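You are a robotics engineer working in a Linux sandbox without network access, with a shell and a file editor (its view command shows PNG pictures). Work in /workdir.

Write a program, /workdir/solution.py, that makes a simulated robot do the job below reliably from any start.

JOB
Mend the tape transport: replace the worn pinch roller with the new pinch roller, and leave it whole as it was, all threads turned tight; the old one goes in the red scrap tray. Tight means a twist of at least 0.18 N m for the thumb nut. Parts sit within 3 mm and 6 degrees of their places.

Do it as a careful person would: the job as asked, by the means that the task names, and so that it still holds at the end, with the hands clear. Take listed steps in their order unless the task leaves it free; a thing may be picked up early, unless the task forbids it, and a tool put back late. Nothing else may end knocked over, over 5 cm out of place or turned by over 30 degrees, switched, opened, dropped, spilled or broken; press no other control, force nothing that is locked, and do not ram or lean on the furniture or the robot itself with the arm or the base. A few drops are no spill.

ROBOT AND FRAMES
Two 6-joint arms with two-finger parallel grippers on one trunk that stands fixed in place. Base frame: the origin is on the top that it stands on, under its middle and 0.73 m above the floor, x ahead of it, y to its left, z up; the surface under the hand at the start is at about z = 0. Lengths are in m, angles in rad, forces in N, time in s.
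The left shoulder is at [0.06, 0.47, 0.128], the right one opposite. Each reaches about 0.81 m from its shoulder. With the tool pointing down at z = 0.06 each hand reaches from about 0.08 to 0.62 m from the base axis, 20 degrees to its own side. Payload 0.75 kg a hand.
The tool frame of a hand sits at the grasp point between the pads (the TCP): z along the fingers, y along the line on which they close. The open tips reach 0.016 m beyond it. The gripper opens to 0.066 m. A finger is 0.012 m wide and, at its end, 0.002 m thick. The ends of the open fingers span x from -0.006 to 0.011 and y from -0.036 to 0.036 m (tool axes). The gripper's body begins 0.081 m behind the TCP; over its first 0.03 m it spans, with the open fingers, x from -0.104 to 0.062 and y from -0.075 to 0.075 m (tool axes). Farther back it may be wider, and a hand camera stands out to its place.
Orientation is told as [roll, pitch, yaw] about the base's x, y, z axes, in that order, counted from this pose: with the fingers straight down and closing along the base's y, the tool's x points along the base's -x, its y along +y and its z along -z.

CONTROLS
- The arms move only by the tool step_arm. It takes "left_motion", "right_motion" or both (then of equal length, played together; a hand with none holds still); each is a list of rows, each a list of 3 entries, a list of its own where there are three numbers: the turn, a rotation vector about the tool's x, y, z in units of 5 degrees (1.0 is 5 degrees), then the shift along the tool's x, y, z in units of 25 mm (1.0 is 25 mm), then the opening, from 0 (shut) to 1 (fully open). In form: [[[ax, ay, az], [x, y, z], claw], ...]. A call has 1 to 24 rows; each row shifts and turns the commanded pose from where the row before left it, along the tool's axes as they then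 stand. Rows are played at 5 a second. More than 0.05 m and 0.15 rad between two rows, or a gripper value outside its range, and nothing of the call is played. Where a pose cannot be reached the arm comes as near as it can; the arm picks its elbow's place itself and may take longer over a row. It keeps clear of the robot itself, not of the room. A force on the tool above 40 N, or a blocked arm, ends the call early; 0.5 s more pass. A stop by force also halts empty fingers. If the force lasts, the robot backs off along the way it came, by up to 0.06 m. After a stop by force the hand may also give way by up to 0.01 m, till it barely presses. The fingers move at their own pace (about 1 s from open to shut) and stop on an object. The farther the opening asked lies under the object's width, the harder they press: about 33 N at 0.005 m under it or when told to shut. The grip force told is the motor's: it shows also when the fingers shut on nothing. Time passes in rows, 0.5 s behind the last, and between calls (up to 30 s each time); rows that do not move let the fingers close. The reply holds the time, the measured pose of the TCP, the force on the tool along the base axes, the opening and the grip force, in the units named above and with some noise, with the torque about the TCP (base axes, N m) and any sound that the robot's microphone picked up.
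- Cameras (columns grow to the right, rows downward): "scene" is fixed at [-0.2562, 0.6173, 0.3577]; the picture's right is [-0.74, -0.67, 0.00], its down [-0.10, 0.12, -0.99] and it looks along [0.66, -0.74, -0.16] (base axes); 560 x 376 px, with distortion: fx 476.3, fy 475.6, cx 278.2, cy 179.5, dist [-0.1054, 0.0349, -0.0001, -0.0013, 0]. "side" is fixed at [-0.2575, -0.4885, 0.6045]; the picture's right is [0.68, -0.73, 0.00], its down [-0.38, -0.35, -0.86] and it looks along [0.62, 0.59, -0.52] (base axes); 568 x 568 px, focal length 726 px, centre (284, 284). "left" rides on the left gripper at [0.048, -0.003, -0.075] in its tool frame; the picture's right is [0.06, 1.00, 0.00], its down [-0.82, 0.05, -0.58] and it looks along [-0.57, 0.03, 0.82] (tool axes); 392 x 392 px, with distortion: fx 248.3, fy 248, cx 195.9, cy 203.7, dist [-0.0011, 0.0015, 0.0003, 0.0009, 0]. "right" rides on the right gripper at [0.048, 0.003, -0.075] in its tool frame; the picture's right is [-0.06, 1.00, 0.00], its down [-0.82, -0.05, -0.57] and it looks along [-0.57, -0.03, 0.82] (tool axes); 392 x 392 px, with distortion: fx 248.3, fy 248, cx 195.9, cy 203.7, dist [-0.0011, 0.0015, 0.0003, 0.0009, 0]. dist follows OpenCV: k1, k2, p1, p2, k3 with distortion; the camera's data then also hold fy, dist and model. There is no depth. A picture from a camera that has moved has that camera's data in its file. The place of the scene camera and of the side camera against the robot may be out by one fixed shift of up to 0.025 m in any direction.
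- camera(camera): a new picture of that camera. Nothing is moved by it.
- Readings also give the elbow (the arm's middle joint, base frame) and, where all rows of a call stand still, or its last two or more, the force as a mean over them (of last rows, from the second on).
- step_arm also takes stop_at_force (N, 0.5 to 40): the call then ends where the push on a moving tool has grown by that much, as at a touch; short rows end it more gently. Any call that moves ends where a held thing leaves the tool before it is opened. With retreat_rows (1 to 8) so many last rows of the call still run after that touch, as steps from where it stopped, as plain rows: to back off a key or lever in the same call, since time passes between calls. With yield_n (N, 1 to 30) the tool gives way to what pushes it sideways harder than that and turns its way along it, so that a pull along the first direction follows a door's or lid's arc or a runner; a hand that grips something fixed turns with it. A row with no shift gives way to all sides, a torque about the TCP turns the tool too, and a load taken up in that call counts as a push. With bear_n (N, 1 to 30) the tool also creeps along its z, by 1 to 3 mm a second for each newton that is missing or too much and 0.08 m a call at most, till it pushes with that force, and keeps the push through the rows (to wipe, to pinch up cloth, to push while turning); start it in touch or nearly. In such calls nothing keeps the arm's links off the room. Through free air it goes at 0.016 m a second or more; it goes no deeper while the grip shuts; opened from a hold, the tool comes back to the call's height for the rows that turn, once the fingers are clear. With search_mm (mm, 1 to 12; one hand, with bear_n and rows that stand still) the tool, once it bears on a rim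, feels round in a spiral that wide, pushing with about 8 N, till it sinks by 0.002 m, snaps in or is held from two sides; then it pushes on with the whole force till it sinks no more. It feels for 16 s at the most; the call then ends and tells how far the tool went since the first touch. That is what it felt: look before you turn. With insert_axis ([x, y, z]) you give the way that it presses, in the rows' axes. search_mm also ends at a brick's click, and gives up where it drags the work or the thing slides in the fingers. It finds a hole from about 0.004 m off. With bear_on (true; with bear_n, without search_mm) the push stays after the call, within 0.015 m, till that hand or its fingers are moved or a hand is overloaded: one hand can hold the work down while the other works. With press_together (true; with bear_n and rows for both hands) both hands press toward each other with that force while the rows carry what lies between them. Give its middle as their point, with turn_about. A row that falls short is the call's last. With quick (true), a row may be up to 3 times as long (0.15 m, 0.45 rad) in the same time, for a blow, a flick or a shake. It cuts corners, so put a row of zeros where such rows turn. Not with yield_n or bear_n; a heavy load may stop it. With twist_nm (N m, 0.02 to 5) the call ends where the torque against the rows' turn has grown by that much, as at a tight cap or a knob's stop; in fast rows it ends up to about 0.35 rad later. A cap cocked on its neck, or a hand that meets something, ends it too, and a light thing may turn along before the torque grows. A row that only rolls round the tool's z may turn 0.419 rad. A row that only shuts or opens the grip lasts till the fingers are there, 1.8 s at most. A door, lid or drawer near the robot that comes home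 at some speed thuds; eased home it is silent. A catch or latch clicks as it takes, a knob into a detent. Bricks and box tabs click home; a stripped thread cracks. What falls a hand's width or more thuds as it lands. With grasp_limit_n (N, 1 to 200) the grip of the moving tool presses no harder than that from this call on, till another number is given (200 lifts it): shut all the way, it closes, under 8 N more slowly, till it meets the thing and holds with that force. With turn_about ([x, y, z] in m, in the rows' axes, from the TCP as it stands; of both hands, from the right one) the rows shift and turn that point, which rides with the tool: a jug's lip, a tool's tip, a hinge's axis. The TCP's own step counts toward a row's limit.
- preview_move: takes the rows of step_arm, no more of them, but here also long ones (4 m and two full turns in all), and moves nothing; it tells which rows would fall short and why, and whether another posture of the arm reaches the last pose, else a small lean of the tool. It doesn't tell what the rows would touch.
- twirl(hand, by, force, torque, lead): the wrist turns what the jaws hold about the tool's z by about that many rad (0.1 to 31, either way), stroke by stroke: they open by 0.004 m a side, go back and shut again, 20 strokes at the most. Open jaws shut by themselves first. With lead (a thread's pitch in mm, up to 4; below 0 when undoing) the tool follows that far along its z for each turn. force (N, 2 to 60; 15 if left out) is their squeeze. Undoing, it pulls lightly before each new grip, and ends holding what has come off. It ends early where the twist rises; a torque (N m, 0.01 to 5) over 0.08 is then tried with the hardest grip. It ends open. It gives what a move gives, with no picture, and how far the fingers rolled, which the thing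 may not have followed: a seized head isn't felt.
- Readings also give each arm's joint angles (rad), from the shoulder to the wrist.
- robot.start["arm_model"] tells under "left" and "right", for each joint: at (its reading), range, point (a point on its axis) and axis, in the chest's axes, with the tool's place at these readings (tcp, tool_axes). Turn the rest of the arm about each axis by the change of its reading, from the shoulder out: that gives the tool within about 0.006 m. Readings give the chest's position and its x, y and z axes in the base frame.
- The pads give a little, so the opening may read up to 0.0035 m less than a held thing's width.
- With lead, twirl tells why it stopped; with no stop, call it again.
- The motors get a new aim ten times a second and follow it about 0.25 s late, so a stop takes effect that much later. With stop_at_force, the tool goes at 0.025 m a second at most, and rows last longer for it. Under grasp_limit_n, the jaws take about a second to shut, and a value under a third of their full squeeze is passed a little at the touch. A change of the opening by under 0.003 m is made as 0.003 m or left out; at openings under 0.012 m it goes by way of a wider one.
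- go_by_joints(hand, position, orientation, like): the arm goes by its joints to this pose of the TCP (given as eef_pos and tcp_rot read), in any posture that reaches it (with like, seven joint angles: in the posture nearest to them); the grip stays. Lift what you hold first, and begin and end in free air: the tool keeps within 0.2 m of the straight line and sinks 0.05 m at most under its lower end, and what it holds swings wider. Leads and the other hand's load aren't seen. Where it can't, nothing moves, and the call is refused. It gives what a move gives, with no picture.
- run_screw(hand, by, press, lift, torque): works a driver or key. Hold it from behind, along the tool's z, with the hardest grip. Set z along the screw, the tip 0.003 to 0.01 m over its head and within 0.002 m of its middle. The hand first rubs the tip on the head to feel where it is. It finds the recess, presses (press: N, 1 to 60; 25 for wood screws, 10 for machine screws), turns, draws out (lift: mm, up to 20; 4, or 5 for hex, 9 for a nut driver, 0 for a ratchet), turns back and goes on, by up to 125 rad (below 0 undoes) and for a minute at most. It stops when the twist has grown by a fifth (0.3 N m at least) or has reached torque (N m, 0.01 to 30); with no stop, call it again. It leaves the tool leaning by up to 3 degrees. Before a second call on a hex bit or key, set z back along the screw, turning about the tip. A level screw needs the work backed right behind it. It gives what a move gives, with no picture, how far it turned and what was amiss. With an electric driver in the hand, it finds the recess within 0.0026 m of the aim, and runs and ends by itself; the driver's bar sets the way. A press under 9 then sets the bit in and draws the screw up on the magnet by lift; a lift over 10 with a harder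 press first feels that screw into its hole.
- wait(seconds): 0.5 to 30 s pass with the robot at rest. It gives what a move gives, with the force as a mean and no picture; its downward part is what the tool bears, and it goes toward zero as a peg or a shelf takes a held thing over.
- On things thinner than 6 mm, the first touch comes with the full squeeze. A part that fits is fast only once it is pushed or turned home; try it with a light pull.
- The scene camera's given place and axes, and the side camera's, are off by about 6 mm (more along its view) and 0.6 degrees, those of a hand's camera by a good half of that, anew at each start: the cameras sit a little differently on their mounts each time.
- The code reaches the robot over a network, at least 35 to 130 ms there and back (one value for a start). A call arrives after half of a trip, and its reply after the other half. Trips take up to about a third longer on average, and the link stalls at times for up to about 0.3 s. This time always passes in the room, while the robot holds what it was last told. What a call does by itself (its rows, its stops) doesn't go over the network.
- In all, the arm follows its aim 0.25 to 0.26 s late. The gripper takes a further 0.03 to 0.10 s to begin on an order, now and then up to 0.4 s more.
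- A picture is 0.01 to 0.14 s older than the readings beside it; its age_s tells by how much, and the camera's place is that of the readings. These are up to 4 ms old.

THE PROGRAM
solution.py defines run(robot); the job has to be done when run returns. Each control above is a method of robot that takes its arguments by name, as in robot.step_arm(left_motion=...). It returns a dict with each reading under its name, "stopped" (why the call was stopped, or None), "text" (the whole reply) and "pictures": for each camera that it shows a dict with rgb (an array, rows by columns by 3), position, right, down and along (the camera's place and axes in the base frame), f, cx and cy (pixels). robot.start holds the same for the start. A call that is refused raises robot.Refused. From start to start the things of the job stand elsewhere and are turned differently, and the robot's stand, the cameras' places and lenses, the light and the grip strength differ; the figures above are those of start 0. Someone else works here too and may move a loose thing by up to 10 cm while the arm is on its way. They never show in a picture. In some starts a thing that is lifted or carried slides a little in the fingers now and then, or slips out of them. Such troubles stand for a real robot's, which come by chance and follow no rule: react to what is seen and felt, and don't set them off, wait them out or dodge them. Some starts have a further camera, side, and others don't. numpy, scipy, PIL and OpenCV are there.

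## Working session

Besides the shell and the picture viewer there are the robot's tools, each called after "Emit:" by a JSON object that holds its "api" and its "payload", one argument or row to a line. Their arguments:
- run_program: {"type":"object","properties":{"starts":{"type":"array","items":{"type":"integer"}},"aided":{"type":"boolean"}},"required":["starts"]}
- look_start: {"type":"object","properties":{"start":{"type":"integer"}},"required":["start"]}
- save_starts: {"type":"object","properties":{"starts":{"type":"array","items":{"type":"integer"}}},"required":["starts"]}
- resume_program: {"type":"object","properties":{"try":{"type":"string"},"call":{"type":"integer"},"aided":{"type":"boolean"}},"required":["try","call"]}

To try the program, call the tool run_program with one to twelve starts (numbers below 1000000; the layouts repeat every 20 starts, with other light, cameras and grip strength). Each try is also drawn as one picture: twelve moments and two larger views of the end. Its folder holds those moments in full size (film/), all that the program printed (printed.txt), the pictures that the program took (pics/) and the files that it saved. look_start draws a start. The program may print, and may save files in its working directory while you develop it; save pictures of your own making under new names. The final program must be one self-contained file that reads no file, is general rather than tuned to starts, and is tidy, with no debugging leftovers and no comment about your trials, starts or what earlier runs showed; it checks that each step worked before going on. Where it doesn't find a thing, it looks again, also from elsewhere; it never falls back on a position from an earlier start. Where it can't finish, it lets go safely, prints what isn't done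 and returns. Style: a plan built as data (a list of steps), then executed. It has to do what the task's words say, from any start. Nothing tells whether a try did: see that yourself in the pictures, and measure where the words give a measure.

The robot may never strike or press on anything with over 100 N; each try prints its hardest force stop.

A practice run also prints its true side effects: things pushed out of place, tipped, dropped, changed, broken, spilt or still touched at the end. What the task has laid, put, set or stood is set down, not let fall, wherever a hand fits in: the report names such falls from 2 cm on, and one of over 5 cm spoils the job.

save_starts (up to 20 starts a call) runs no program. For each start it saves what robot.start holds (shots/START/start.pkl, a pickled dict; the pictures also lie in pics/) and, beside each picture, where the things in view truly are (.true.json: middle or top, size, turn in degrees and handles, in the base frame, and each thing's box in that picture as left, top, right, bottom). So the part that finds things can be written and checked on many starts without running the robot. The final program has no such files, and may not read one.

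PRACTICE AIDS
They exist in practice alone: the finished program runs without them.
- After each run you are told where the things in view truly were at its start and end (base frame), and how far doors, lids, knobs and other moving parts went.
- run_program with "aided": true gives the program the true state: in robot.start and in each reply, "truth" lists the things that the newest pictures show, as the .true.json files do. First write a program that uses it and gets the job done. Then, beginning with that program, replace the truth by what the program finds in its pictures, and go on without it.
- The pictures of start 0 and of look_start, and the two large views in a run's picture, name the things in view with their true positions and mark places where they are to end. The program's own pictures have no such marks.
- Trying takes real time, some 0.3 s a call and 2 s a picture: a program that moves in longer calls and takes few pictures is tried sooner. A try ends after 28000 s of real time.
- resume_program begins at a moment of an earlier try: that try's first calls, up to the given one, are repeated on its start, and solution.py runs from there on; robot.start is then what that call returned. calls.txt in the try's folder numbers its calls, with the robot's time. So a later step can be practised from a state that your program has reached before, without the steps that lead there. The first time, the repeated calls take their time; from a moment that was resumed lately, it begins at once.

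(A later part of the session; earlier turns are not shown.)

```bash
cd /workdir; sed -n 1,330p src/e_job.py
```

```text
# ---------------------------------------------------------------- the job

REACH = 0.585
HIGH, LOW = 0.140, 0.050
STROKE = 2.9
THREAD_TURNS, PILOT_DEPTH = 6.15, 0.005
TIGHT = 0.28
AROUND = np.radians(np.arange(-180, 180, 15))
PROBES = [(0, 0), (0, 0)] + [(r * np.cos(a), r * np.sin(a)) for r in (0.0012, 0.0024) for a in TURN * np.arange(5) * 0.4]


class Dropped(Trouble):
    """A part is no longer in the fingers."""


def gripper_points(opening):
    """Points on the fingers, the gripper's body and its camera, in the tool's frame."""
    points = [(x, side * (opening / 2 + out), TIP - up) for side in (-1, 1)
              for up in (0, 0.005, 0.012, 0.02, 0.03, 0.045, 0.06)
              for x in (-0.001 - 0.23 * up, 0.004, min(0.0095 + 0.25 * up, 0.023))
              for out in (0, 0.003 + 0.27 * up)]
    points += [(x, y, -0.08) for x in np.linspace(-0.035, 0.06, 6) for y in np.linspace(-0.075, 0.075, 9)]
    points += [(x, y, -0.1) for x in (-0.06, -0.08, -0.104) for y in (-0.02, 0, 0.02)]
    return np.array(points + [(x, y, -0.058) for x in (0.035, 0.05, 0.065) for y in (-0.02, 0, 0.02)])


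class Job:
    def __init__(self, robot):
        self.arms = {side: Arm(robot, side) for side in ("left", "right")}
        self.world = World(self.arms)
        self.board, self.deck, self.tray = self.world.board, self.world.deck, self.world.tray
        self.parts = self.world.parts
        self.turns_out = {f"{side} nut": 0.0 for side in STUDS}
        self.resting = set()

    # which arm, and how it gets there

    def arms_for(self, *frames):
        """The arms that reach all these places, the one nearer to the transport first."""
        arms = sorted(self.arms.values(), key=lambda arm: arm.stretch(self.deck.frame))
        return [arm for arm in arms if all(arm.stretch(frame) < REACH for frame in frames)]

    def arm_for(self, frame):
        return (self.arms_for(frame) or [min(self.arms.values(), key=lambda arm: arm.stretch(frame))])[0]

    def rest(self, arm):
        if arm.side not in self.resting:
            self.cruise(arm, hand(0.27, 0.7 * arm.pivots[0, 1], 0.24), FULL_OPENING)
            self.resting.add(arm.side)

    def travel(self, arm, goal, opening=None):
        """Moves this arm to the goal once the other is out of the way."""
        self.rest(next(other for other in self.arms.values() if other is not arm))
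        self.resting.discard(arm.side)
        self.cruise(arm, goal, opening)

    def cruise(self, arm, goal, opening):
        """Up, across and down, high enough to clear what lies between."""
        load, start = self.world.held_by(arm), arm.frame
        path = carry(inv(self.deck.frame), np.linspace(start[:3, 3], goal[:3, 3], 20)) * (1, 1, 0) + (0, 0, 0.03)
        near_deck = self.deck.face.distance(path).min() < 0.025 + (load.radius if load else 0.015)
        height = self.board.frame[2, 3] + (HIGH if near_deck else LOW) + max(TIP, load.local[2, 3] if load else 0)
        legs = [(raised(goal, max(0, height - goal[2, 3])), 0.15 if load else 0.2)]
        if norm((goal - start)[:2, 3]) < 0.012 and abs(wrapped(yaw_of(goal) - yaw_of(start))) < 0.2:
            legs = []
        elif start[2, 3] < height - 0.004:
            legs.insert(0, (raised(start, height - start[2, 3]), 0.1))
        if not legs or goal[2, 3] < height:
            legs.append((goal, 0.1))
        self.move(arm, *legs, opening=opening)

    def move(self, arm, *legs, **options):
        if not arm.move(*legs, **options):
            self.check_hold(arm)
            raise Trouble(f"the {arm.side} arm was stopped: {arm.reply['stopped']}")
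        self.check_hold(arm)

    def check_hold(self, arm):
        part = self.world.held_by(arm)
        if part and (arm.opening < part.width - 0.004 or "left the tool" in (arm.reply["stopped"] or "")):
            self.write_off(part)

    def write_off(self, part):
        """Notes that the part has fallen somewhere under the hand."""
        x, y, _ = (inv(self.board.frame) @ part.frame)[:3, 3]
        yaw = 0 if part.round else yaw_of(part.frame) - yaw_of(self.board.frame)
        part.put(self.board.frame @ level(x, y, self.world.floor_at(part, x, y), yaw), self.board)
        self.world.shake_deck(0.001)
        raise Dropped(f"the {part.name} slipped out of the fingers")

    def easiest(self, arm, tools, opening, thing):
        """Index of the tool pose that keeps best clear of other things and turns the wrist least."""
        points = gripper_points(opening)
        others = [body for body in self.world.bodies() if body is not thing and body.carrier is not arm]

        def cost(tool):
            gaps = np.array([body.distance(carry(tool, points)) for body in others])
            crowding = (np.maximum(0, 0.006 - gaps) ** 2).sum() / 0.003 ** 2
            yaw = wrapped(yaw_of(tool) - yaw_of(self.deck.frame))
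            return crowding + 0.3 * abs(yaw) + 100 * (abs(arm.wrist_for(tool)) > WRIST_LIMIT - 0.2)

        return min(range(len(tools)), key=lambda i: cost(tools[i]))

    # looking

    def look(self, arm):
        """A picture, from which the place of a held part is measured too."""
        view, part = self.world.look(arm), self.world.held_by(arm)
        if part:
            view.shows_load = self.world.refit_held(view, arm, part)
            self.check_hold(arm)
        return view

    def look_at_deck(self, arm):
        view = self.look(arm)
        if view.puzzling:
            raise Trouble("the transport is not where it was")
        return view

    def lookouts(self, arm, point):
        """Poses from which the arm sees the surroundings of a point."""
        for yaw, height in ((0, 0.17), (-1.3, 0.2), (1.3, 0.2), (0, 0.27), (-2.2, 0.24), (2.2, 0.24)):
            ahead = -0.01 if self.world.held_by(arm) else 0.2 * height
            place = point[:2] - ahead * np.array([np.cos(yaw), np.sin(yaw)])
            tool = arm.drawn_in(hand(*np.clip(place, (0.14, -1), (0.42, 1)), height, yaw))
            if abs(arm.wrist_for(tool)) < WRIST_LIMIT - 0.1:
                yield tool

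    def seek(self, thing, points):
        """Searches for a loose thing about these points, from one side after another."""
        for point in points:
            arm = thing.carrier if thing.carrier in self.arms.values() else self.arm_for(pose(point))
            for tool in self.lookouts(arm, point):
                self.travel(arm, tool, None if self.world.held_by(arm) else FULL_OPENING)
                if self.world.find(self.look(arm), thing, point, 0.22):
                    return
        raise Trouble(f"the {thing.name} is not to be found")

    def spot(self, arm, thing):
        """Makes sure where a loose thing lies."""
        ways = [thing.frame[:3, 3] + (0, 0, thing.height + 0.045 + TIP)]
        yaws = AROUND if thing.round else yaw_of(thing.frame) + np.array([-1, 1]) * np.pi / 2
        tools = [hand(*ways[0], yaw) for yaw in yaws]
        self.travel(arm, tools[self.easiest(arm, tools, FULL_OPENING, thing)], FULL_OPENING)
        view = self.look(arm)
        if not (self.world.refit(view, thing) or self.world.find(view, thing, thing.frame[:3, 3], 0.15)):
            self.seek(thing, [thing.frame[:3, 3]])

    def steer(self, arm, aim, within, height_within=0.0015, thing=None):
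        """Brings the tool to aim(), which each new picture may shift."""
        load = self.world.held_by(arm)
        point, lever = (load.local[:3, 3], 0.015 if load.round else 0.082) if load else (np.zeros(3), 0.03)
        for _ in range(4):
            view = self.look_at_deck(arm)
            if thing is not None and thing.carrier is self.board and not self.world.refit(view, thing):
                raise Trouble(f"the {thing.name} is not where it was")
            miss = norm(difference(aim(), arm.frame)[:3] * (1, 1, 0.5))
            if miss > 0.005:
                self.move(arm, (aim(), 0.04))
            arm.settle(aim(), within, height_within, point, lever)
            self.check_hold(arm)
            if miss < 6 * within:
                return

    # taking and leaving

    def surround(self, arm, part, tips, lead=0.003):
        """Puts the open fingers round a part, which ends `lead` along the pads from the wrist's axis."""
        yaws = AROUND if part.round else np.array([-1, 1]) * np.pi / 2
        grasps = [hand(0, 0, tips + TIP, yaw) @ pose((-lead, 0, 0)) for yaw in yaws]
        if tilt_of(part.frame) > 0.15:
            grasps = sorted(grasps, key=lambda grasp: abs((part.frame @ grasp)[2, 1]))[:2]
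        opening = min(FULL_OPENING, part.width + 0.014)
        grasp = grasps[self.easiest(arm, [part.frame @ grasp for grasp in grasps], opening, part)]
        clear = part.height - tips + 0.009
        self.travel(arm, raised(part.frame @ grasp, clear), opening)
        self.steer(arm, lambda: raised(part.frame @ grasp, clear), 0.001, 0.004, part)
        self.move(arm, (part.frame @ grasp, 0.04))
        self.steer(arm, lambda: part.frame @ grasp, 0.0007, 0.0012)

    def close_on(self, arm, part):
        """Shuts the fingers on the part, which they centre and square between them."""
        local = inv(arm.frame) @ part.frame
        arm.grip(0)
        if abs(arm.opening - part.width) > 0.002:
            raise Trouble(f"the fingers missed the {part.name}")
        local[1, 3] = 0
        part.carrier, part.local, part.untouched = arm, local, False

    def draw(self, arm, distance, most_force):
        """Draws a held part straight up in short steps, harder while it sticks. Returns whether it came."""
        start, force, risen = arm.frame, 0.0, 0.0
        while risen < distance and force <= most_force:
            arm.play([arm.reach(raised(start, risen + 0.004))] * 2, touching=True, force=force)
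            self.check_hold(arm)
            before, risen = risen, arm.frame[2, 3] - start[2, 3]
            force += 2.5 * (risen - before < 0.0015)
        arm.play([arm.joints], touching=True)
        self.world.shake_deck(0.001)
        return risen >= distance

    def lift(self, arm, part, from_pins):
        """Lifts a gripped part clear and makes sure that it has come along."""
        rise = 0.025
        if from_pins:
            rise = part.entries[0] + 0.012 - (inv(self.deck.frame) @ part.frame)[2, 3]
        self.move(arm, (raised(arm.frame, max(rise, 0.005)), 0.03))
        if not self.look(arm).shows_load:
            raise Trouble(f"the {part.name} is not seen in the fingers")

    def take(self, arm, part):
        if part.carrier is arm:
            return
        on_pins = part.carrier is self.deck
        self.surround(arm, part, part.tips)
        self.close_on(arm, part)
        if on_pins and not self.draw(arm, 0.005, 12):
            part.carrier, part.local = self.deck, part.seat
            raise Trouble(f"the {part.name} does not come off")
        self.lift(arm, part, on_pins)

    def let_go(self, arm, part, carrier):
        """Opens the fingers and draws them back, till the part is well in view."""
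        part.put(part.frame, carrier)
        arm.play([arm.joints, min(FULL_OPENING, part.width + 0.012)], touching=True)
        start = arm.frame
        self.move(arm, (raised(start, 0.016), 0.05), (raised(start, 0.04), 0.1))

    def set_down(self, arm, part, places, watch=None):
        """Stands the held part at the easiest of the poses that places() gives."""
        def upright(place):
            tool = hand(0, 0, 0, yaw_of(place @ inv(part.local)))
            return pose(place[:3, 3] - tool[:3, :3] @ part.local[:3, 3], tool[:3, :3])

        tools = [upright(place) for place in places()]
        chosen = self.easiest(arm, tools, min(FULL_OPENING, part.width + 0.012), part)

        def aim(height):
            return raised(upright(places()[chosen]), height)

        self.travel(arm, aim(0.03 if watch else 0.012))
        self.steer(arm, lambda: aim(0.03 if watch else 0.012), 0.002, 0.004, watch)
        self.move(arm, (aim(0.005), 0.04), (aim(-0.002), 0.02), touching=True)
        x, y, _ = carry(inv(self.board.frame), part.frame[:3, 3])
        yaw = 0 if part.round else yaw_of(part.frame) - yaw_of(self.board.frame)
        self.let_go(arm, part, self.board)
        part.put(self.board.frame @ level(x, y, self.world.floor_at(part, x, y), yaw), self.board)
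        if not self.world.refit(self.look(arm), part):
            self.spot(arm, part)

    def free_place(self, part, arms):
        """A clear place on the board that all these arms reach, in the board's frame."""
        if part.round:
            places = [level(x, y, BOARD_TOP) for x in (-0.128, 0.12) for y in np.linspace(-0.3, 0.3, 61)]
        else:
            places = [level(0.015, side * y, BOARD_TOP, side * np.pi / 2) for side in (-1, 1) for y in (0.285, 0.19)]
        others = [body for body in self.world.bodies()[1:] if body is not part]

        def cost(place):
            frame = self.board.frame @ place
            points = carry(frame, part.top_points((0.5, 1)) * (1, 1, 0.5))
            gaps = [body.distance(points).min() for body in others]
            crowding = sum(max(0, (0.03 if body.round else 0.018) - gap) for body, gap in zip(others, gaps))
            stretch = max(arm.stretch(frame) for arm in arms)
            shared = len(self.arms_for(frame)) > len(arms)
            return 1000 * crowding + 100 * (stretch > REACH) + stretch + 0.5 * shared + 2 * (place[0, 3] > 0.1)

        return min(places, key=cost)

    def park(self, arm, part, arms):
        """Sets a held part down on the board, within reach of all these arms."""
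        place = self.free_place(part, arms)
        if not part.round and abs(arm.wrist_for(self.board.frame @ place @ inv(part.local))) > WRIST_LIMIT - 0.2:
            place = place @ level(0, 0, 0, np.pi)
        spins = AROUND if part.round else [0]
        self.set_down(arm, part, lambda: [self.board.frame @ place @ level(0, 0, 0, spin) for spin in spins])

    def bring(self, part, goal):
        """Gets the part into a hand that reaches the goal, by way of the board where need be."""
        for _ in range(4):
            holder = part.carrier if part.carrier in self.arms.values() else None
            if part.carrier is self.board:
                self.spot((self.arms_for(part.frame, goal) or [self.arm_for(part.frame)])[0], part)
            arm = holder or (self.arms_for(part.frame, goal) or [self.arm_for(part.frame)])[0]
            self.take(arm, part)
            if arm in self.arms_for(goal) or not self.arms_for(goal):
                if self.sits_well(part):
                    return arm
                self.park(arm, part, [arm])
            else:
                self.park(arm, part, list(self.arms.values()))
        raise Trouble(f"the {part.name} cannot be gripped well")

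    @staticmethod
    def sits_well(part):
        x, _, z = part.local[:3, 3]
        return tilt_of(part.local) < 0.1 and -0.003 < x < 0.009 and -0.0035 < z - TIP - part.tips < 0.005

    # putting on

    def height_of(self, part):
        """Height of the part's highest hole, in the deck's frame."""
        return carry(inv(self.deck.frame) @ part.frame, part.holes)[:, 2].max()

    def enter(self, arm, part):
        """Gets a held part onto its pins. Returns the tool's pose for each height of the part."""
        spins = AROUND if part.round else [0, np.pi][:1 + (part.name == "shield")]
        tools = [self.deck.frame @ part.seat @ level(0, 0, 0, spin) @ inv(part.local) for spin in spins]
        spin = spins[self.easiest(arm, tools, min(FULL_OPENING, part.width + 0.012), part)]

        def aim(height, probe=(0, 0)):
            return self.deck.frame @ level(*(part.seat[:2, 3] + probe), height, spin) @ inv(part.local)

        self.travel(arm, aim(part.entries[0] + 0.014))
        self.look_at_deck(arm)
        for entry in part.entries:
            probes = iter(PROBES)
            while self.height_of(part) > entry - 0.003:
                probe = next(probes, None)
                if probe is None or not self.sits_well(part):
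                    raise Trouble(f"the {part.name} does not go on")
                if self.height_of(part) < entry + 0.002:
                    self.move(arm, (aim(entry + 0.007, probe), 0.03))
                self.move(arm, (aim(entry + 0.003, probe), 0.02))
                self.steer(arm, lambda: aim(entry + 0.003, probe), 0.0005)
                self.push(arm, (aim(entry - 0.008, probe), 0.012))
        return aim

    def push(self, arm, leg):
        """A move that may end against the deck, and a look at how far it went."""
```

```bash
cd /workdir; sed -n 331,620p src/e_job.py; cat harness.py
```

```text
        self.move(arm, leg, touching=True)
        self.world.shake_deck(0.0005)
        self.look_at_deck(arm)

    def lower(self, arm, part, aim):
        """Slides a held part down its pins, easing it where it jams."""
        seat, jams = part.seat[2, 3], 0
        while self.height_of(part) > seat + 0.003 and jams < 3:
            before = self.height_of(part)
            self.push(arm, (aim(max(before - 0.016, seat - 0.003)), 0.025))
            if self.height_of(part) > max(before - 0.006, seat + 0.003):
                jams += 1
                self.move(arm, (aim(self.height_of(part) + 0.002), 0.02), touching=True)

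    def check_seated(self, arm, part, within=0.0025):
        gap = self.world.gap_to_seat(self.look_at_deck(arm), part)
        if gap is None:
            part.put(part.frame, self.board)
            raise Trouble(f"the {part.name} is not seen in its place")
        if gap > within:
            part.local = raised(part.seat, gap)
        return gap <= within

    def press(self, arm, part, force):
        """Presses a part home with the shut fingers."""
        tools = [self.deck.frame @ part.seat @ hand(0, 0, part.height + TIP, yaw) @ pose((-0.004, 0, 0))
                 for yaw in AROUND]
        local = inv(self.deck.frame) @ tools[self.easiest(arm, tools, 0, part)]
        self.travel(arm, raised(self.deck.frame @ local, 0.025), 0)
        self.steer(arm, lambda: raised(self.deck.frame @ local, 0.014), 0.0007, 0.003)
        self.move(arm, (raised(self.deck.frame @ local, 0.003), 0.012), touching=True)
        for share in (0.3, 0.55, 0.8, 1.0):
            joints = arm.reach(raised(self.deck.frame @ local, arm.frame[2, 3] - (self.deck.frame @ local)[2, 3] - 0.002))
            if not arm.play([joints] * 3, touching=True, force=-share * force):
                break
        self.world.shake_deck(0.001)
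        self.move(arm, (raised(arm.frame, 0.04), 0.06), opening=0.04)

    # nuts

    def wind_back(self, arm, nut, tips, wrist):
        """Opens, turns the wrist back and centres the fingers on the stud, the tips this high over the nut's seat."""
        def aim():
            return pose((self.deck.frame @ nut.seat)[:3, 3] + (0, 0, tips + TIP), hand(0, 0, 0, yaw_of(arm.frame))[:3, :3])

        joints = arm.rolled(arm.wrist, arm.reach(aim()))
        if not arm.play([arm.joints, nut.width + 0.01, joints, arm.rolled(wrist, joints)]):
            raise Trouble(f"the {arm.side} arm was stopped: {arm.reply['stopped']}")
        self.world.shake_deck(0.0004)
        self.steer(arm, aim, 0.0009, 0.002)

    def turn_nut(self, arm, nut, wrist, **options):
        """Grips the nut on its stud and turns the wrist to this angle. Returns whether it got there."""
        before, joints = arm.wrist, arm.joints
        turned = arm.play([nut.width - 0.007, joints, arm.rolled(wrist, joints)], touching=True, **options)
        if abs(arm.opening - nut.width) > 0.002:
            raise Trouble(f"the fingers lost the {nut.name}")
        self.turns_out[nut.name] += (arm.wrist - before) / TURN
        return turned

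    def comes_off(self, arm, nut):
        """Tries the gripped nut with a light pull. If it comes, the hand holds it."""
        nut.put(raised(self.deck.frame @ nut.seat, STUD_TOP - PILOT_DEPTH - nut.seat[2, 3]), arm)
        if self.draw(arm, 0.005, 3):
            return True
        nut.carrier, nut.local = self.deck, nut.seat
        return False

    # steps

    def find_transport(self):
        views = [(arm, None) for arm in self.arms.values()]
        views += [(arm, hand(0.24, share * arm.pivots[0, 1], 0.27)) for share in (0.3, 0.6) for arm in self.arms.values()]
        for arm, tool in views:
            if tool is not None:
                self.travel(arm, tool, FULL_OPENING)
            if self.world.find_transport(arm.picture(), arm):
                break
        else:
            raise Trouble("the transport is not to be found")
        for arm in reversed(self.arms_for()):
            toward = np.sign(arm.pivots[0, 1] - self.deck.frame[1, 3])
            for tool in (hand(-0.1, toward * 0.2, 0.23), hand(-0.04, toward * 0.16, 0.19, -toward * 1.3)):
                self.travel(arm, self.deck.frame @ tool, FULL_OPENING)
                self.look(arm)
            if not arm.acquainted:
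                raise Trouble(f"the {arm.side} camera does not see the transport")

    def find_loose(self, name):
        thing = self.tray if name == self.tray.name else self.parts[name]
        ahead = 0.07 if thing is self.tray else -0.13
        places = ((ahead, -0.24), (ahead, 0.24), (-ahead, -0.24), (-ahead, 0.24))
        self.seek(thing, [carry(self.board.frame, (x, y, 0)) for x, y in places])

    def unscrew(self, name):
        nut = self.parts[name]
        if nut.carrier is not self.deck:
            return
        arm = self.arm_for(nut.frame)
        self.surround(arm, nut, nut.tips, lead=0)
        nut.untouched = False
        while self.turns_out[name] < THREAD_TURNS + 4:
            last = self.turns_out[name] + 2 * STROKE / TURN > THREAD_TURNS + 0.3
            self.wind_back(arm, nut, nut.tips + last * (STUD_TOP - PILOT_DEPTH - nut.seat[2, 3]), -STROKE)
            self.turn_nut(arm, nut, STROKE)
            if last and self.comes_off(arm, nut):
                return self.lift(arm, nut, True)
        raise Trouble(f"the {name} does not come off")

    def lay_aside(self, name):
        part = self.parts[name]
        arm = part.carrier if part.carrier in self.arms.values() else self.arm_for(part.frame)
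        if part.carrier is self.board:
            self.spot(arm, part)
        self.take(arm, part)
        self.park(arm, part, [arm])

    def pull_off(self, name, cap_name):
        """The smooth cap gives the pads too little hold, so it rides off on the rubber roller under it."""
        roller, cap = self.parts[name], self.parts[cap_name]
        arm = self.arm_for(self.deck.frame @ roller.seat)
        if roller.carrier is self.deck:
            self.surround(arm, roller, roller.tips, lead=0.004)
            self.close_on(arm, roller)
            if not self.draw(arm, 0.010, 30):
                roller.carrier, roller.local = self.deck, roller.seat
                raise Trouble(f"the {cap_name} does not come loose")
            cap.carrier, cap.local, cap.untouched = roller, level(0, 0, roller.height), False
            self.lift(arm, roller, True)
        if roller.carrier is arm:
            self.park(arm, roller, {arm, self.arm_for(self.tray.frame)})
        cap.put(cap.frame, self.board)
        self.spot(arm, cap)

    def scrap(self, name):
        part = self.parts[name]
        arm = self.bring(part, self.tray.frame)
        self.travel(arm, next(self.lookouts(arm, self.tray.frame[:3, 3])))
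        view = self.look(arm)
        if not (self.world.refit(view, self.tray) or self.world.find(view, self.tray, self.tray.frame[:3, 3], 0.2)):
            self.park(arm, part, [arm])
            self.seek(self.tray, [self.tray.frame[:3, 3]])
            raise Trouble("the scrap tray was not where it had been")
        if arm.stretch(self.tray.frame) > FULL_STRETCH + 0.01:
            raise Trouble("the scrap tray is out of reach")
        self.set_down(arm, part, lambda: [self.tray.frame @ level(0, 0, TRAY_FLOOR, spin) for spin in AROUND], self.tray)
        if np.abs((inv(self.tray.frame) @ part.frame)[:2, 3]).max() > 0.026:
            raise Trouble(f"the {name} is not in the tray")

    def put_on(self, name):
        part = self.parts[name]
        arm = self.bring(part, self.deck.frame @ part.seat)
        self.lower(arm, part, self.enter(arm, part))
        self.let_go(arm, part, self.deck)
        if not self.check_seated(arm, part, 0.0025 if name != "cap" else 0.004):
            raise Trouble(f"the {name} stands too high")

    def push_home(self, name):
        part = self.parts[name]
        arm = self.arm_for(part.frame)
        self.press(arm, part, 30)
        if not self.check_seated(arm, part, 0.0015):
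            raise Trouble(f"the {name} is not home")

    def start_nut(self, name):
        """Sets the nut on its stud and turns it till the thread has taken it."""
        nut = self.parts[name]
        arm = self.bring(nut, self.deck.frame @ nut.seat)
        self.enter(arm, nut)
        nut.carrier, nut.local = self.deck, nut.seat
        self.turns_out[name] = THREAD_TURNS
        for _ in range(2):
            self.wind_back(arm, nut, nut.tips + 0.003, STROKE)
            self.turn_nut(arm, nut, -STROKE, force=-6)
        if self.comes_off(arm, nut):
            raise Trouble(f"the thread did not take the {name}")

    def tighten(self, name):
        nut = self.parts[name]
        arm = self.arm_for(nut.frame)
        if norm((inv(arm.frame) @ nut.frame)[:2, 3]) > 0.005:
            self.surround(arm, nut, nut.tips, lead=0)
        while self.turns_out[name] > -4:
            self.wind_back(arm, nut, nut.tips, STROKE)
            safely = np.clip(TURN * (self.turns_out[name] - 0.6), 0, 2 * STROKE)
            if not self.turn_nut(arm, nut, STROKE - safely, twist_nm=0.2):
                continue
            while arm.wrist > 0.2 - STROKE:
                free = self.turn_nut(arm, nut, max(-STROKE, arm.wrist - 1.08), roll_step=0.05, twist_nm=0.12)
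                if (not free or abs(arm.strain[5]) * STIFFNESS[5] > 0.15) and self.bears(arm, nut, TIGHT):
                    self.let_go(arm, nut, self.deck)
                    if not self.check_seated(arm, nut, 0.002):
                        raise Trouble(f"the {name} is stuck above its seat")
                    return
        raise Trouble(f"the {name} does not get tight")

    def bears(self, arm, nut, torque):
        """Twists the gripped nut with this torque till it stands. Returns whether it does."""
        for _ in range(12):
            before = arm.wrist
            if before < -STROKE:
                break
            lead = torque / STIFFNESS[5] + DEAD_BAND[5]
            arm.twist(-lead)
            if abs(arm.opening - nut.width) > 0.002:
                raise Trouble(f"the fingers lost the {nut.name}")
            if before - arm.wrist < 0.1 * lead:
                return True
        return False

    def clear_hands(self):
        for arm in self.arms.values():
            self.rest(arm)

    # running

    def recover(self):
        """Frees the hands from wherever a step broke off, keeping a part that is well held."""
        for arm in self.arms.values():
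            if arm.side in self.resting:
                continue
            if not self.world.held_by(arm):
                arm.play([arm.joints, min(FULL_OPENING, arm.opening + 0.012)], touching=True)
            self.move(arm, (raised(arm.frame, max(0.01, 0.18 - arm.frame[2, 3])), 0.05))
            self.world.shake_deck(0.002)
            self.look(arm)

    def attempt(self, step, *arguments):
        """Does one step, trying again after trouble. Returns whether it got done."""
        for again in range(5):
            try:
                if again:
                    self.recover()
                step(self, *arguments)
                return True
            except Trouble as trouble:
                print(f"{step.__name__} {' '.join(arguments)}: {trouble}")
        return False

    def give_up(self):
        for arm in self.arms.values():
            part = self.world.held_by(arm)
            if part:
                self.park(arm, part, [arm])
        self.clear_hands()


PLAN = [
    (Job.find_transport,),
    (Job.find_loose, "scrap tray"),
    (Job.find_loose, "new roller"),
    (Job.unscrew, "left nut"),
    (Job.lay_aside, "left nut"),
    (Job.unscrew, "right nut"),
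    (Job.lay_aside, "right nut"),
    (Job.lay_aside, "cover"),
    (Job.lay_aside, "left spacer"),
    (Job.lay_aside, "right spacer"),
    (Job.lay_aside, "shield"),
    (Job.pull_off, "worn roller", "cap"),
    (Job.put_on, "new roller"),
    (Job.put_on, "cap"),
    (Job.push_home, "cap"),
    (Job.scrap, "worn roller"),
    (Job.put_on, "shield"),
    (Job.put_on, "right spacer"),
    (Job.put_on, "left spacer"),
    (Job.put_on, "cover"),
    (Job.start_nut, "right nut"),
    (Job.tighten, "right nut"),
    (Job.start_nut, "left nut"),
    (Job.tighten, "left nut"),
    (Job.clear_hands,),
]


def run(robot):
    job = Job(robot)
    for number, step in enumerate(PLAN):
        if not job.attempt(*step):
            job.attempt(Job.give_up)
            print("Not done:", "; ".join(" ".join((action.__name__, *names)) for action, *names in PLAN[number:]))
            return
    print("The new pinch roller is in, the transport is whole and the worn roller lies in the scrap tray.")
"""development wrapper round job.py: logs calls, fits and truth; pickles the state at each step"""
import sys,os,pickle,shutil,time,traceback,copy,glob
sys.path.insert(0,'/workdir')
import numpy as np, job
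from job import *
np.set_printoptions(precision=1,suppress=True,linewidth=220)
TRUE={'cover':'head cover','shield':'head shield','cap':'roller cap','worn roller':'worn pinch roller','new roller':'new pinch roller','left nut':'thumb nut','right nut':'thumb nut','left spacer':'cover spacer','right spacer':'cover spacer','scrap tray':'red scrap tray','tape transport':'tape transport'}
class Log:
    def __init__(s,robot,first=0,out='log.txt'):
        s.robot=robot;s.start=robot.start;s.Refused=robot.Refused;s.out=open(out,'w');s.f=open('log.pkl','wb') if out=='log.txt' else None
        s.n=first;s.t=robot.start.get('t',0);s.T=robot.start.get('truth',[]);s.dump('start',{},robot.start);s.depth=0;s.last=robot.start
    def dump(s,*e):
        if s.f: pickle.dump(e,s.f);s.f.flush()
    def __getattr__(s,n):
        if n.startswith('__'): raise AttributeError(n)
        def f(**k):
            r=getattr(s.robot,n)(**k);s.n+=1;s.t=r.get('t',s.t);s.T=r.get('truth',s.T);s.dump(n,k,r)
            if n!='camera': s.last=r
            odd=[l for l in r.get('text','').split('\n') if 'heard' in l or 'stopped' in l or 'short' in l]
            if odd: s.say('!!',*odd)
            return r
        return f
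    def say(s,*a): print('c%d t%.0f %s'%(s.n,s.t,' '*s.depth),*a,file=s.out,flush=True)
    def truth(s,body):
        c=[t for t in s.T if t['name']==TRUE.get(body.name) and 'centre' in t]
        if not c: return '-'
        t=min(c,key=lambda t:norm(np.array(t['centre'])-body.frame[:3,3]))
        return '(%d %d foot %d yaw %d tilt %d)'%(*np.round(np.array(t['centre'][:2])*1e3),round(t['foot_top_z'][0]*1e3),t['yaw'],t['tilt'])
L=None;J=None;VIEWS=[]
def short(x):
    if isinstance(x,(Body,)): return x.name
    if isinstance(x,Arm): return x.side[0].upper()
    if isinstance(x,(float,np.floating)): return '%.4g'%x
    if isinstance(x,(str,int,bool,np.bool_)) or x is None: return str(x)
    return '.'
def trace(cls,name,after=None,enter=True):
    old=getattr(cls,name)
    def f(self,*a,**k):
        if enter: L.say(name,*map(short,a))
        L.depth+=1
        try: r=old(self,*a,**k)
        except Trouble as e:
            if not getattr(e,'told',0): L.say('TROUBLE',e);e.told=1
            raise
        finally: L.depth-=1
        if after: after(self,r,*a,**k)
        return r
    f.__name__=name;setattr(cls,name,f)
def mm(f): return f[:3,3]*1e3
def install():
    for n in 'surround close_on take set_down let_go park bring enter press spot seek recover lift check_seated comes_off'.split():
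        if hasattr(Job,n): trace(Job,n)
    def scene(self,fit,view,arm,tries,*a): self._fit=fit;self._tries=tries
    trace(World,'fit_scene',scene,False)
    def look(self,view,arm):
        f=self._fit;del self._fit;rel=inv(self.board.frame)@self.deck.frame
        L.say('look',arm.side[0],'sup %.2f b%d d%d/%d'%(f.support,f.hits[f.owners==1].sum(),f.hits[f.owners==2].sum(),(f.owners==2).sum()),'WIDE'*(self._tries>1),'PUZZLING'*view.puzzling,'tool',mm(inv(self.deck.frame)@arm.frame),'w%.2f'%arm.wrist,'deck',mm(rel)[:2],'%.1f'%np.degrees(yaw_of(rel)),L.truth(self.deck))
    trace(World,'look',look,False)
    def loc(self,fit,body,*a,**k): L.fit=fit
    trace(View,'locate',loc,False)
    def held(self,r,view,arm,part):
        L.say('held',part.name,r,'sup %.2f/%d'%(L.fit.support,len(L.fit.hits)),'local',mm(part.local),'tilt %.1f'%np.degrees(tilt_of(part.local)),'at',mm(inv(self.deck.frame)@part.frame),'%.1f'%np.degrees(tilt_of(inv(self.deck.frame)@part.frame)),'open %.1f'%(arm.opening*1e3),L.truth(part))
    trace(World,'refit_held',held,False)
    def acc(self,r,view,thing,fits):
        L.say('accept',thing.name,r,[(round(float(f.support),2),int(f.hits.sum())) for f in sorted(fits,key=lambda f:-f.merit)[:3]],mm(thing.frame),L.truth(thing),'col',*(['%.2f %.2f %.2f'%(self.ratio[0]-self.ratio[1],self.ratio[2]-self.ratio[1],self.ratio[1])] if getattr(self,'ratio',None) is not None else []));self.ratio=None
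    trace(World,'accept',acc,False)
    trace(World,'gap_to_seat',lambda self,r,view,part:L.say('gap',part.name,r if r is None else round(r*1e3,1),'sup %.2f/%d'%(L.fit.support,len(L.fit.hits)),L.truth(part)),False)
    trace(Job,'turn_nut',lambda self,r,arm,nut,*a,**k:L.say('turned',r,'out %.3f'%self.turns_out[nut.name],'w %.3f'%arm.wrist,'strain Nm %.2f'%(arm.strain[5]*10.4),'tz',L.last[arm.side+'_torque'][2],'open %.1f'%(arm.opening*1e3)),False)
    trace(Arm,'twist',lambda arm,r,lead:L.say('twist %.3f'%lead,'w %.3f'%arm.wrist,'strain Nm %.2f'%(arm.strain[5]*10.4),'tz',L.last[arm.side+'_torque'][2]),False)
    trace(Arm,'grip',lambda arm,r,o:L.say('gripped %.1f'%(arm.opening*1e3),'force',L.last[arm.side+'_grip_force']),False)
    def played(arm,r,track,touching=False,**k):
        if touching: L.say('touch',r,'tool',mm(inv(J.deck.frame)@arm.frame),'Fz %.0f'%(np.linalg.solve(arm.true_pose(arm.joints)[1].T,arm.strain*STIFFNESS)[2]))
    trace(Arm,'play',played,False)
def save(i):
    for a in J.arms.values(): a.robot=None
    pickle.dump((L.n,J),open('state_%02d.pkl'%i,'wb'))
    for a in J.arms.values(): a.robot=L
def bare(robot):
    "the state at call 199 of 006_start0"
    robot.start={**pickle.load(open('/workdir/shots/0/start.pkl','rb')),**{k:v for k,v in robot.start.items() if k!='pictures'}}
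    now=robot.start;robot.start=pickle.load(open('/workdir/shots/0/start.pkl','rb'));J=Job(robot);W=J.world
    for a in J.arms.values():
        v=View(robot.start['pictures'][a.side]);a.find_fingers(v);a.note(now);a.claw=min(1,a.opening/.066)
    W.board.put(level(.335,.09,0));W.deck.put(level(.332,.092,0,.035))
    W.doubt[W.FIXED,W.FIXED]=np.kron(np.ones((2,2)),spread((.004,.004,.001),(.002,.002,.01)))+block_diag(STILL,spread((.002,.002,1e-4),(1e-3,1e-3,.02)))
    for n,(x,y,yaw) in {'left nut':(.202,.38,0),'right nut':(.204,.324,0),'left spacer':(.202,.269,0),'right spacer':(.205,.215,0),'cover':(.342,.376,np.pi/2),'shield':(.343,.285,np.pi/2),'new roller':(.246,-.205,0)}.items():
        W.parts[n].put(level(x,y,.009,yaw),W.board);W.parts[n].untouched=False
    W.tray.put(level(.43,-.175,.009),W.board);J.resting={'right'};J.turns_out={k:THREAD_TURNS for k in J.turns_out}
    return J
def main(robot,state=None,first=0,last=99,experiment=None,call=0):
    global L,J
    shutil.copy(job.__file__,'job_used.py');L=Log(robot,call);install()
    try:
        if state is None: J=Job(L)
        elif state=='bare':
            J=bare(L)
            for a in J.arms.values():
                J.travel(a,hand(.27,.7*a.pivots[0,1]*.6,.24),FULL_OPENING) if a.side=='left' else None
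            J.look(J.arms['left']);J.travel(J.arms['left'],J.deck.frame@hand(-.06,0,.19));J.look(J.arms['left'])
        else:
            L.n,J=pickle.load(open('/workdir/runs/%s/state_%02d.pkl'%(state,first),'rb'))
            for a in J.arms.values(): a.robot=L
        if experiment: experiment(J,L)
        for i,step in list(enumerate(PLAN))[first:last]:
            save(i);L.say('=== STEP',i,step[0].__name__,*step[1:])
            if not J.attempt(*step): print('FAILED at',i);return
        save(last if last<99 else len(PLAN));print('DONE')
    except Exception:
        L.say(traceback.format_exc());print(traceback.format_exc()[-400:])
```

```bash
cd /workdir; for s in 0 2 3 5 7 8 11 13 16 18; do echo "#### $s"; grep -E '!!|TROUBLE' runs/013_start$s/log.txt | cut -c1-220 | head -40; done
```

```text
#### 0
c262 t396   !! heard: pop
c382 t532    !! heard: snap stopped in row 3 (left hand): the force on the tool passed its limit at 40 N (the readings are from after the stop); the commanded pose is now the measured one
c726 t982    !! stopped in row 15 (left hand): the torque grew by the amount asked; the commanded pose is now the measured one
#### 2
c132 t239    TROUBLE the transport is not where it was
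c136 t247    TROUBLE the transport is not where it was
c140 t255    TROUBLE the transport is not where it was
c265 t424   !! heard: pop
c355 t528    !! heard: snap
c356 t529    !! stopped in row 3 (left hand): the force on the tool passed its limit at 40 N (the readings are from after the stop); the commanded pose is now the measured one
c440 t636     TROUBLE the transport is not where it was
#### 3
c264 t395   !! heard: pop
c370 t524    !! heard: snap
c372 t526    !! stopped in row 2 (left hand): the force on the tool passed its limit at 40 N (the readings are from after the stop); the commanded pose is now the measured one
c579 t803    !! stopped in row 5 (left hand): the torque grew by the amount asked; the commanded pose is now the measured one
c686 t990   TROUBLE the fingers lost the left nut
c701 t1010    !! stopped in row 5 (left hand): the torque grew by the amount asked; the commanded pose is now the measured one
#### 5
c127 t240    TROUBLE the transport is not where it was
c134 t252      !! stopped in row 3 (left hand): the force on the tool passed its limit at 49 N (the readings are from after the stop); the commanded pose is now the measured one
c167 t298    TROUBLE the transport is not where it was
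c230 t383   !! heard: pop
c307 t471    !! heard: snap
c571 t857    !! stopped in row 22 (left hand): the torque grew by the amount asked; the commanded pose is now the measured one
#### 7
c81 t143    !! stopped in row 20 (left hand): the force on the tool passed its limit at 40 N (the readings are from after the stop); the commanded pose is now the measured one
c81 t143   TROUBLE the left arm was stopped: stopped in row 20 (left hand): the force on the tool passed its limit at 40 N (the readings are from after the stop); the commanded pose is now the measured one
c247 t387   !! heard: pop
c357 t514    !! heard: snap
c359 t516    !! stopped in row 3 (left hand): the force on the tool passed its limit at 40 N (the readings are from after the stop); the commanded pose is now the measured one
c376 t534    !! stopped in row 3 (left hand): the force on the tool passed its limit at 40 N (the readings are from after the stop); the commanded pose is now the measured one
c467 t631   TROUBLE the shield does not go on
c495 t665   TROUBLE the shield does not go on
c650 t837      !! stopped in row 6 (right hand): the held thing left the tool; the commanded pose is now the measured one
c650 t837     TROUBLE the right nut slipped out of the fingers
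c764 t1003   TROUBLE the fingers lost the right nut
c787 t1028    !! stopped in row 5 (right hand): the torque grew by the amount asked; the commanded pose is now the measured one
c808 t1055    !! stopped in row 6 (left hand): the held thing left the tool; the commanded pose is now the measured one
c808 t1055   TROUBLE the left nut slipped out of the fingers
c816 t1066      !! left hand out of reach, approached as far as the arm can: row 10 (row 10: the arm would meet the robot's body; short by 0.007 m and 0.07 rad)
c818 t1068      !! left hand out of reach, approached as far as the arm can: row 3 (row 3: the arm would meet the robot's body; short by 0.008 m and 0.07 rad)
c819 t1068      !! left hand out of reach, approached as far as the arm can: row 1 (row 1: the arm would meet the robot's body; short by 0.012 m and 0.122 rad)
c820 t1069      !! left hand out of reach, approached as far as the arm can: row 1 (row 1: the arm would meet the robot's body; short by 0.01 m and 0.122 rad)
c821 t1070      !! left hand out of reach, approached as far as the arm can: row 1 (row 1: the arm would meet the robot's body; short by 0.011 m and 0.122 rad)
c822 t1071      !! left hand out of reach, approached as far as the arm can: row 1 (row 1: the arm would meet the robot's body; short by 0.011 m and 0.122 rad)
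c823 t1071      !! left hand out of reach, approached as far as the arm can: row 1 (row 1: the arm would meet the robot's body; short by 0.011 m and 0.122 rad)
c825 t1072      !! left hand out of reach, approached as far as the arm can: row 2 (row 2: the arm would meet the robot's body; short by 0.004 m and 0.035 rad)
c826 t1073      !! left hand out of reach, approached as far as the arm can: row 1 (row 1: the arm would meet the robot's body; short by 0.012 m and 0.122 rad)
c827 t1074      !! left hand out of reach, approached as far as the arm can: row 1 (row 1: the arm would meet the robot's body; short by 0.011 m and 0.122 rad)
c828 t1075      !! left hand out of reach, approached as far as the arm can: row 1 (row 1: the arm would meet the robot's body; short by 0.012 m and 0.122 rad)
c829 t1076      !! left hand out of reach, approached as far as the arm can: row 1 (row 1: the arm would meet the robot's body; short by 0.011 m and 0.122 rad)
c830 t1076      !! left hand out of reach, approached as far as the arm can: row 1 (row 1: the arm would meet the robot's body; short by 0.011 m and 0.122 rad)
c832 t1078      !! left hand out of reach, approached as far as the arm can: row 2 (row 2: the arm would meet the robot's body; short by 0.005 m and 0.035 rad)
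c833 t1078      !! left hand out of reach, approached as far as the arm can: row 1 (row 1: the arm would meet the robot's body; short by 0.011 m and 0.122 rad)
c834 t1079      !! left hand out of reach, approached as far as the arm can: row 1 (row 1: the arm would meet the robot's body; short by 0.011 m and 0.122 rad)
c835 t1080      !! left hand out of reach, approached as far as the arm can: row 1 (row 1: the arm would meet the robot's body; short by 0.011 m and 0.122 rad)
c836 t1081      !! left hand out of reach, approached as far as the arm can: row 1 (row 1: the arm would meet the robot's body; short by 0.011 m and 0.122 rad)
c837 t1081      !! left hand out of reach, approached as far as the arm can: row 1 (row 1: the arm would meet the robot's body; short by 0.011 m and 0.122 rad)
c839 t1082      !! left hand out of reach, approached as far as the arm can: row 2 (row 2: the arm would meet the robot's body; short by 0.005 m and 0.035 rad)
c840 t1083      !! left hand out of reach, approached as far as the arm can: row 1 (row 1: the arm would meet the robot's body; short by 0.012 m and 0.122 rad)
c841 t1084      !! left hand out of reach, approached as far as the arm can: row 1 (row 1: the arm would meet the robot's body; short by 0.01 m and 0.122 rad)
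c842 t1085      !! left hand out of reach, approached as far as the arm can: row 1 (row 1: the arm would meet the robot's body; short by 0.012 m and 0.122 rad)
c843 t1086      !! left hand out of reach, approached as far as the arm can: row 1 (row 1: the arm would meet the robot's body; short by 0.01 m and 0.122 rad)
c844 t1086      !! left hand out of reach, approached as far as the arm can: row 1 (row 1: the arm would meet the robot's body; short by 0.012 m and 0.122 rad)
c845 t1087      !! left hand out of reach, approached as far as the arm can: row 1 (row 1: the arm would meet the robot's body; short by 0.004 m and 0.035 rad)
#### 8
c107 t184   !! stopped in row 1 (left hand): the force on the tool passed its limit at 40 N (the readings are from after the stop); the commanded pose is now the measured one
c240 t383   !! heard: pop
c343 t504    !! heard: snap
#### 11
c61 t116   TROUBLE the fingers lost the left nut
c75 t139   TROUBLE the fingers lost the left nut
c276 t436   !! heard: pop
c296 t459     TROUBLE the new roller is not where it was
c305 t472     TROUBLE the new roller is not where it was
c312 t482     TROUBLE the new roller is not where it was
c321 t496     TROUBLE the new roller is not where it was
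c328 t506     TROUBLE the new roller is not where it was
#### 13
c241 t397   !! heard: pop
c328 t512   TROUBLE the cap does not go on
c332 t518   TROUBLE the cap does not go on
c336 t523   TROUBLE the cap does not go on
c340 t528   TROUBLE the cap does not go on
c344 t534   TROUBLE the cap does not go on
#### 16
c84 t140    TROUBLE the transport is not where it was
c90 t151     !! stopped in row 4 (left hand): the force on the tool passed its limit at 43 N (the readings are from after the stop); the commanded pose is now the measured one
c90 t151    TROUBLE the left arm was stopped: stopped in row 4 (left hand): the force on the tool passed its limit at 43 N (the readings are from after the stop); the commanded pose is now the measured one
c96 t162     !! stopped in row 4 (left hand): the force on the tool passed its limit at 47 N (the readings are from after the stop); the commanded pose is now the measured one
c96 t162    TROUBLE the left arm was stopped: stopped in row 4 (left hand): the force on the tool passed its limit at 47 N (the readings are from after the stop); the commanded pose is now the measured one
c102 t173     !! stopped in row 4 (left hand): the force on the tool passed its limit at 40 N (the readings are from after the stop); the commanded pose is now the measured one
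c102 t173    TROUBLE the left arm was stopped: stopped in row 4 (left hand): the force on the tool passed its limit at 40 N (the readings are from after the stop); the commanded pose is now the measured one
c108 t184     !! stopped in row 5 (left hand): the force on the tool passed its limit at 48 N (the readings are from after the stop); the commanded pose is now the measured one
c108 t184    TROUBLE the left arm was stopped: stopped in row 5 (left hand): the force on the tool passed its limit at 48 N (the readings are from after the stop); the commanded pose is now the measured one
#### 18
c173 t306    TROUBLE the transport is not where it was
c201 t343    TROUBLE the transport is not where it was
c251 t417   !! heard: pop
c338 t518    !! heard: snap
c528 t726     TROUBLE the transport is not where it was
c678 t945    !! stopped in row 22 (right hand): the held thing left the tool; the commanded pose is now the measured one
c678 t945   TROUBLE the fingers lost the right nut
c694 t965    !! stopped in row 5 (right hand): the torque grew by the amount asked; the commanded pose is now the measured one
```

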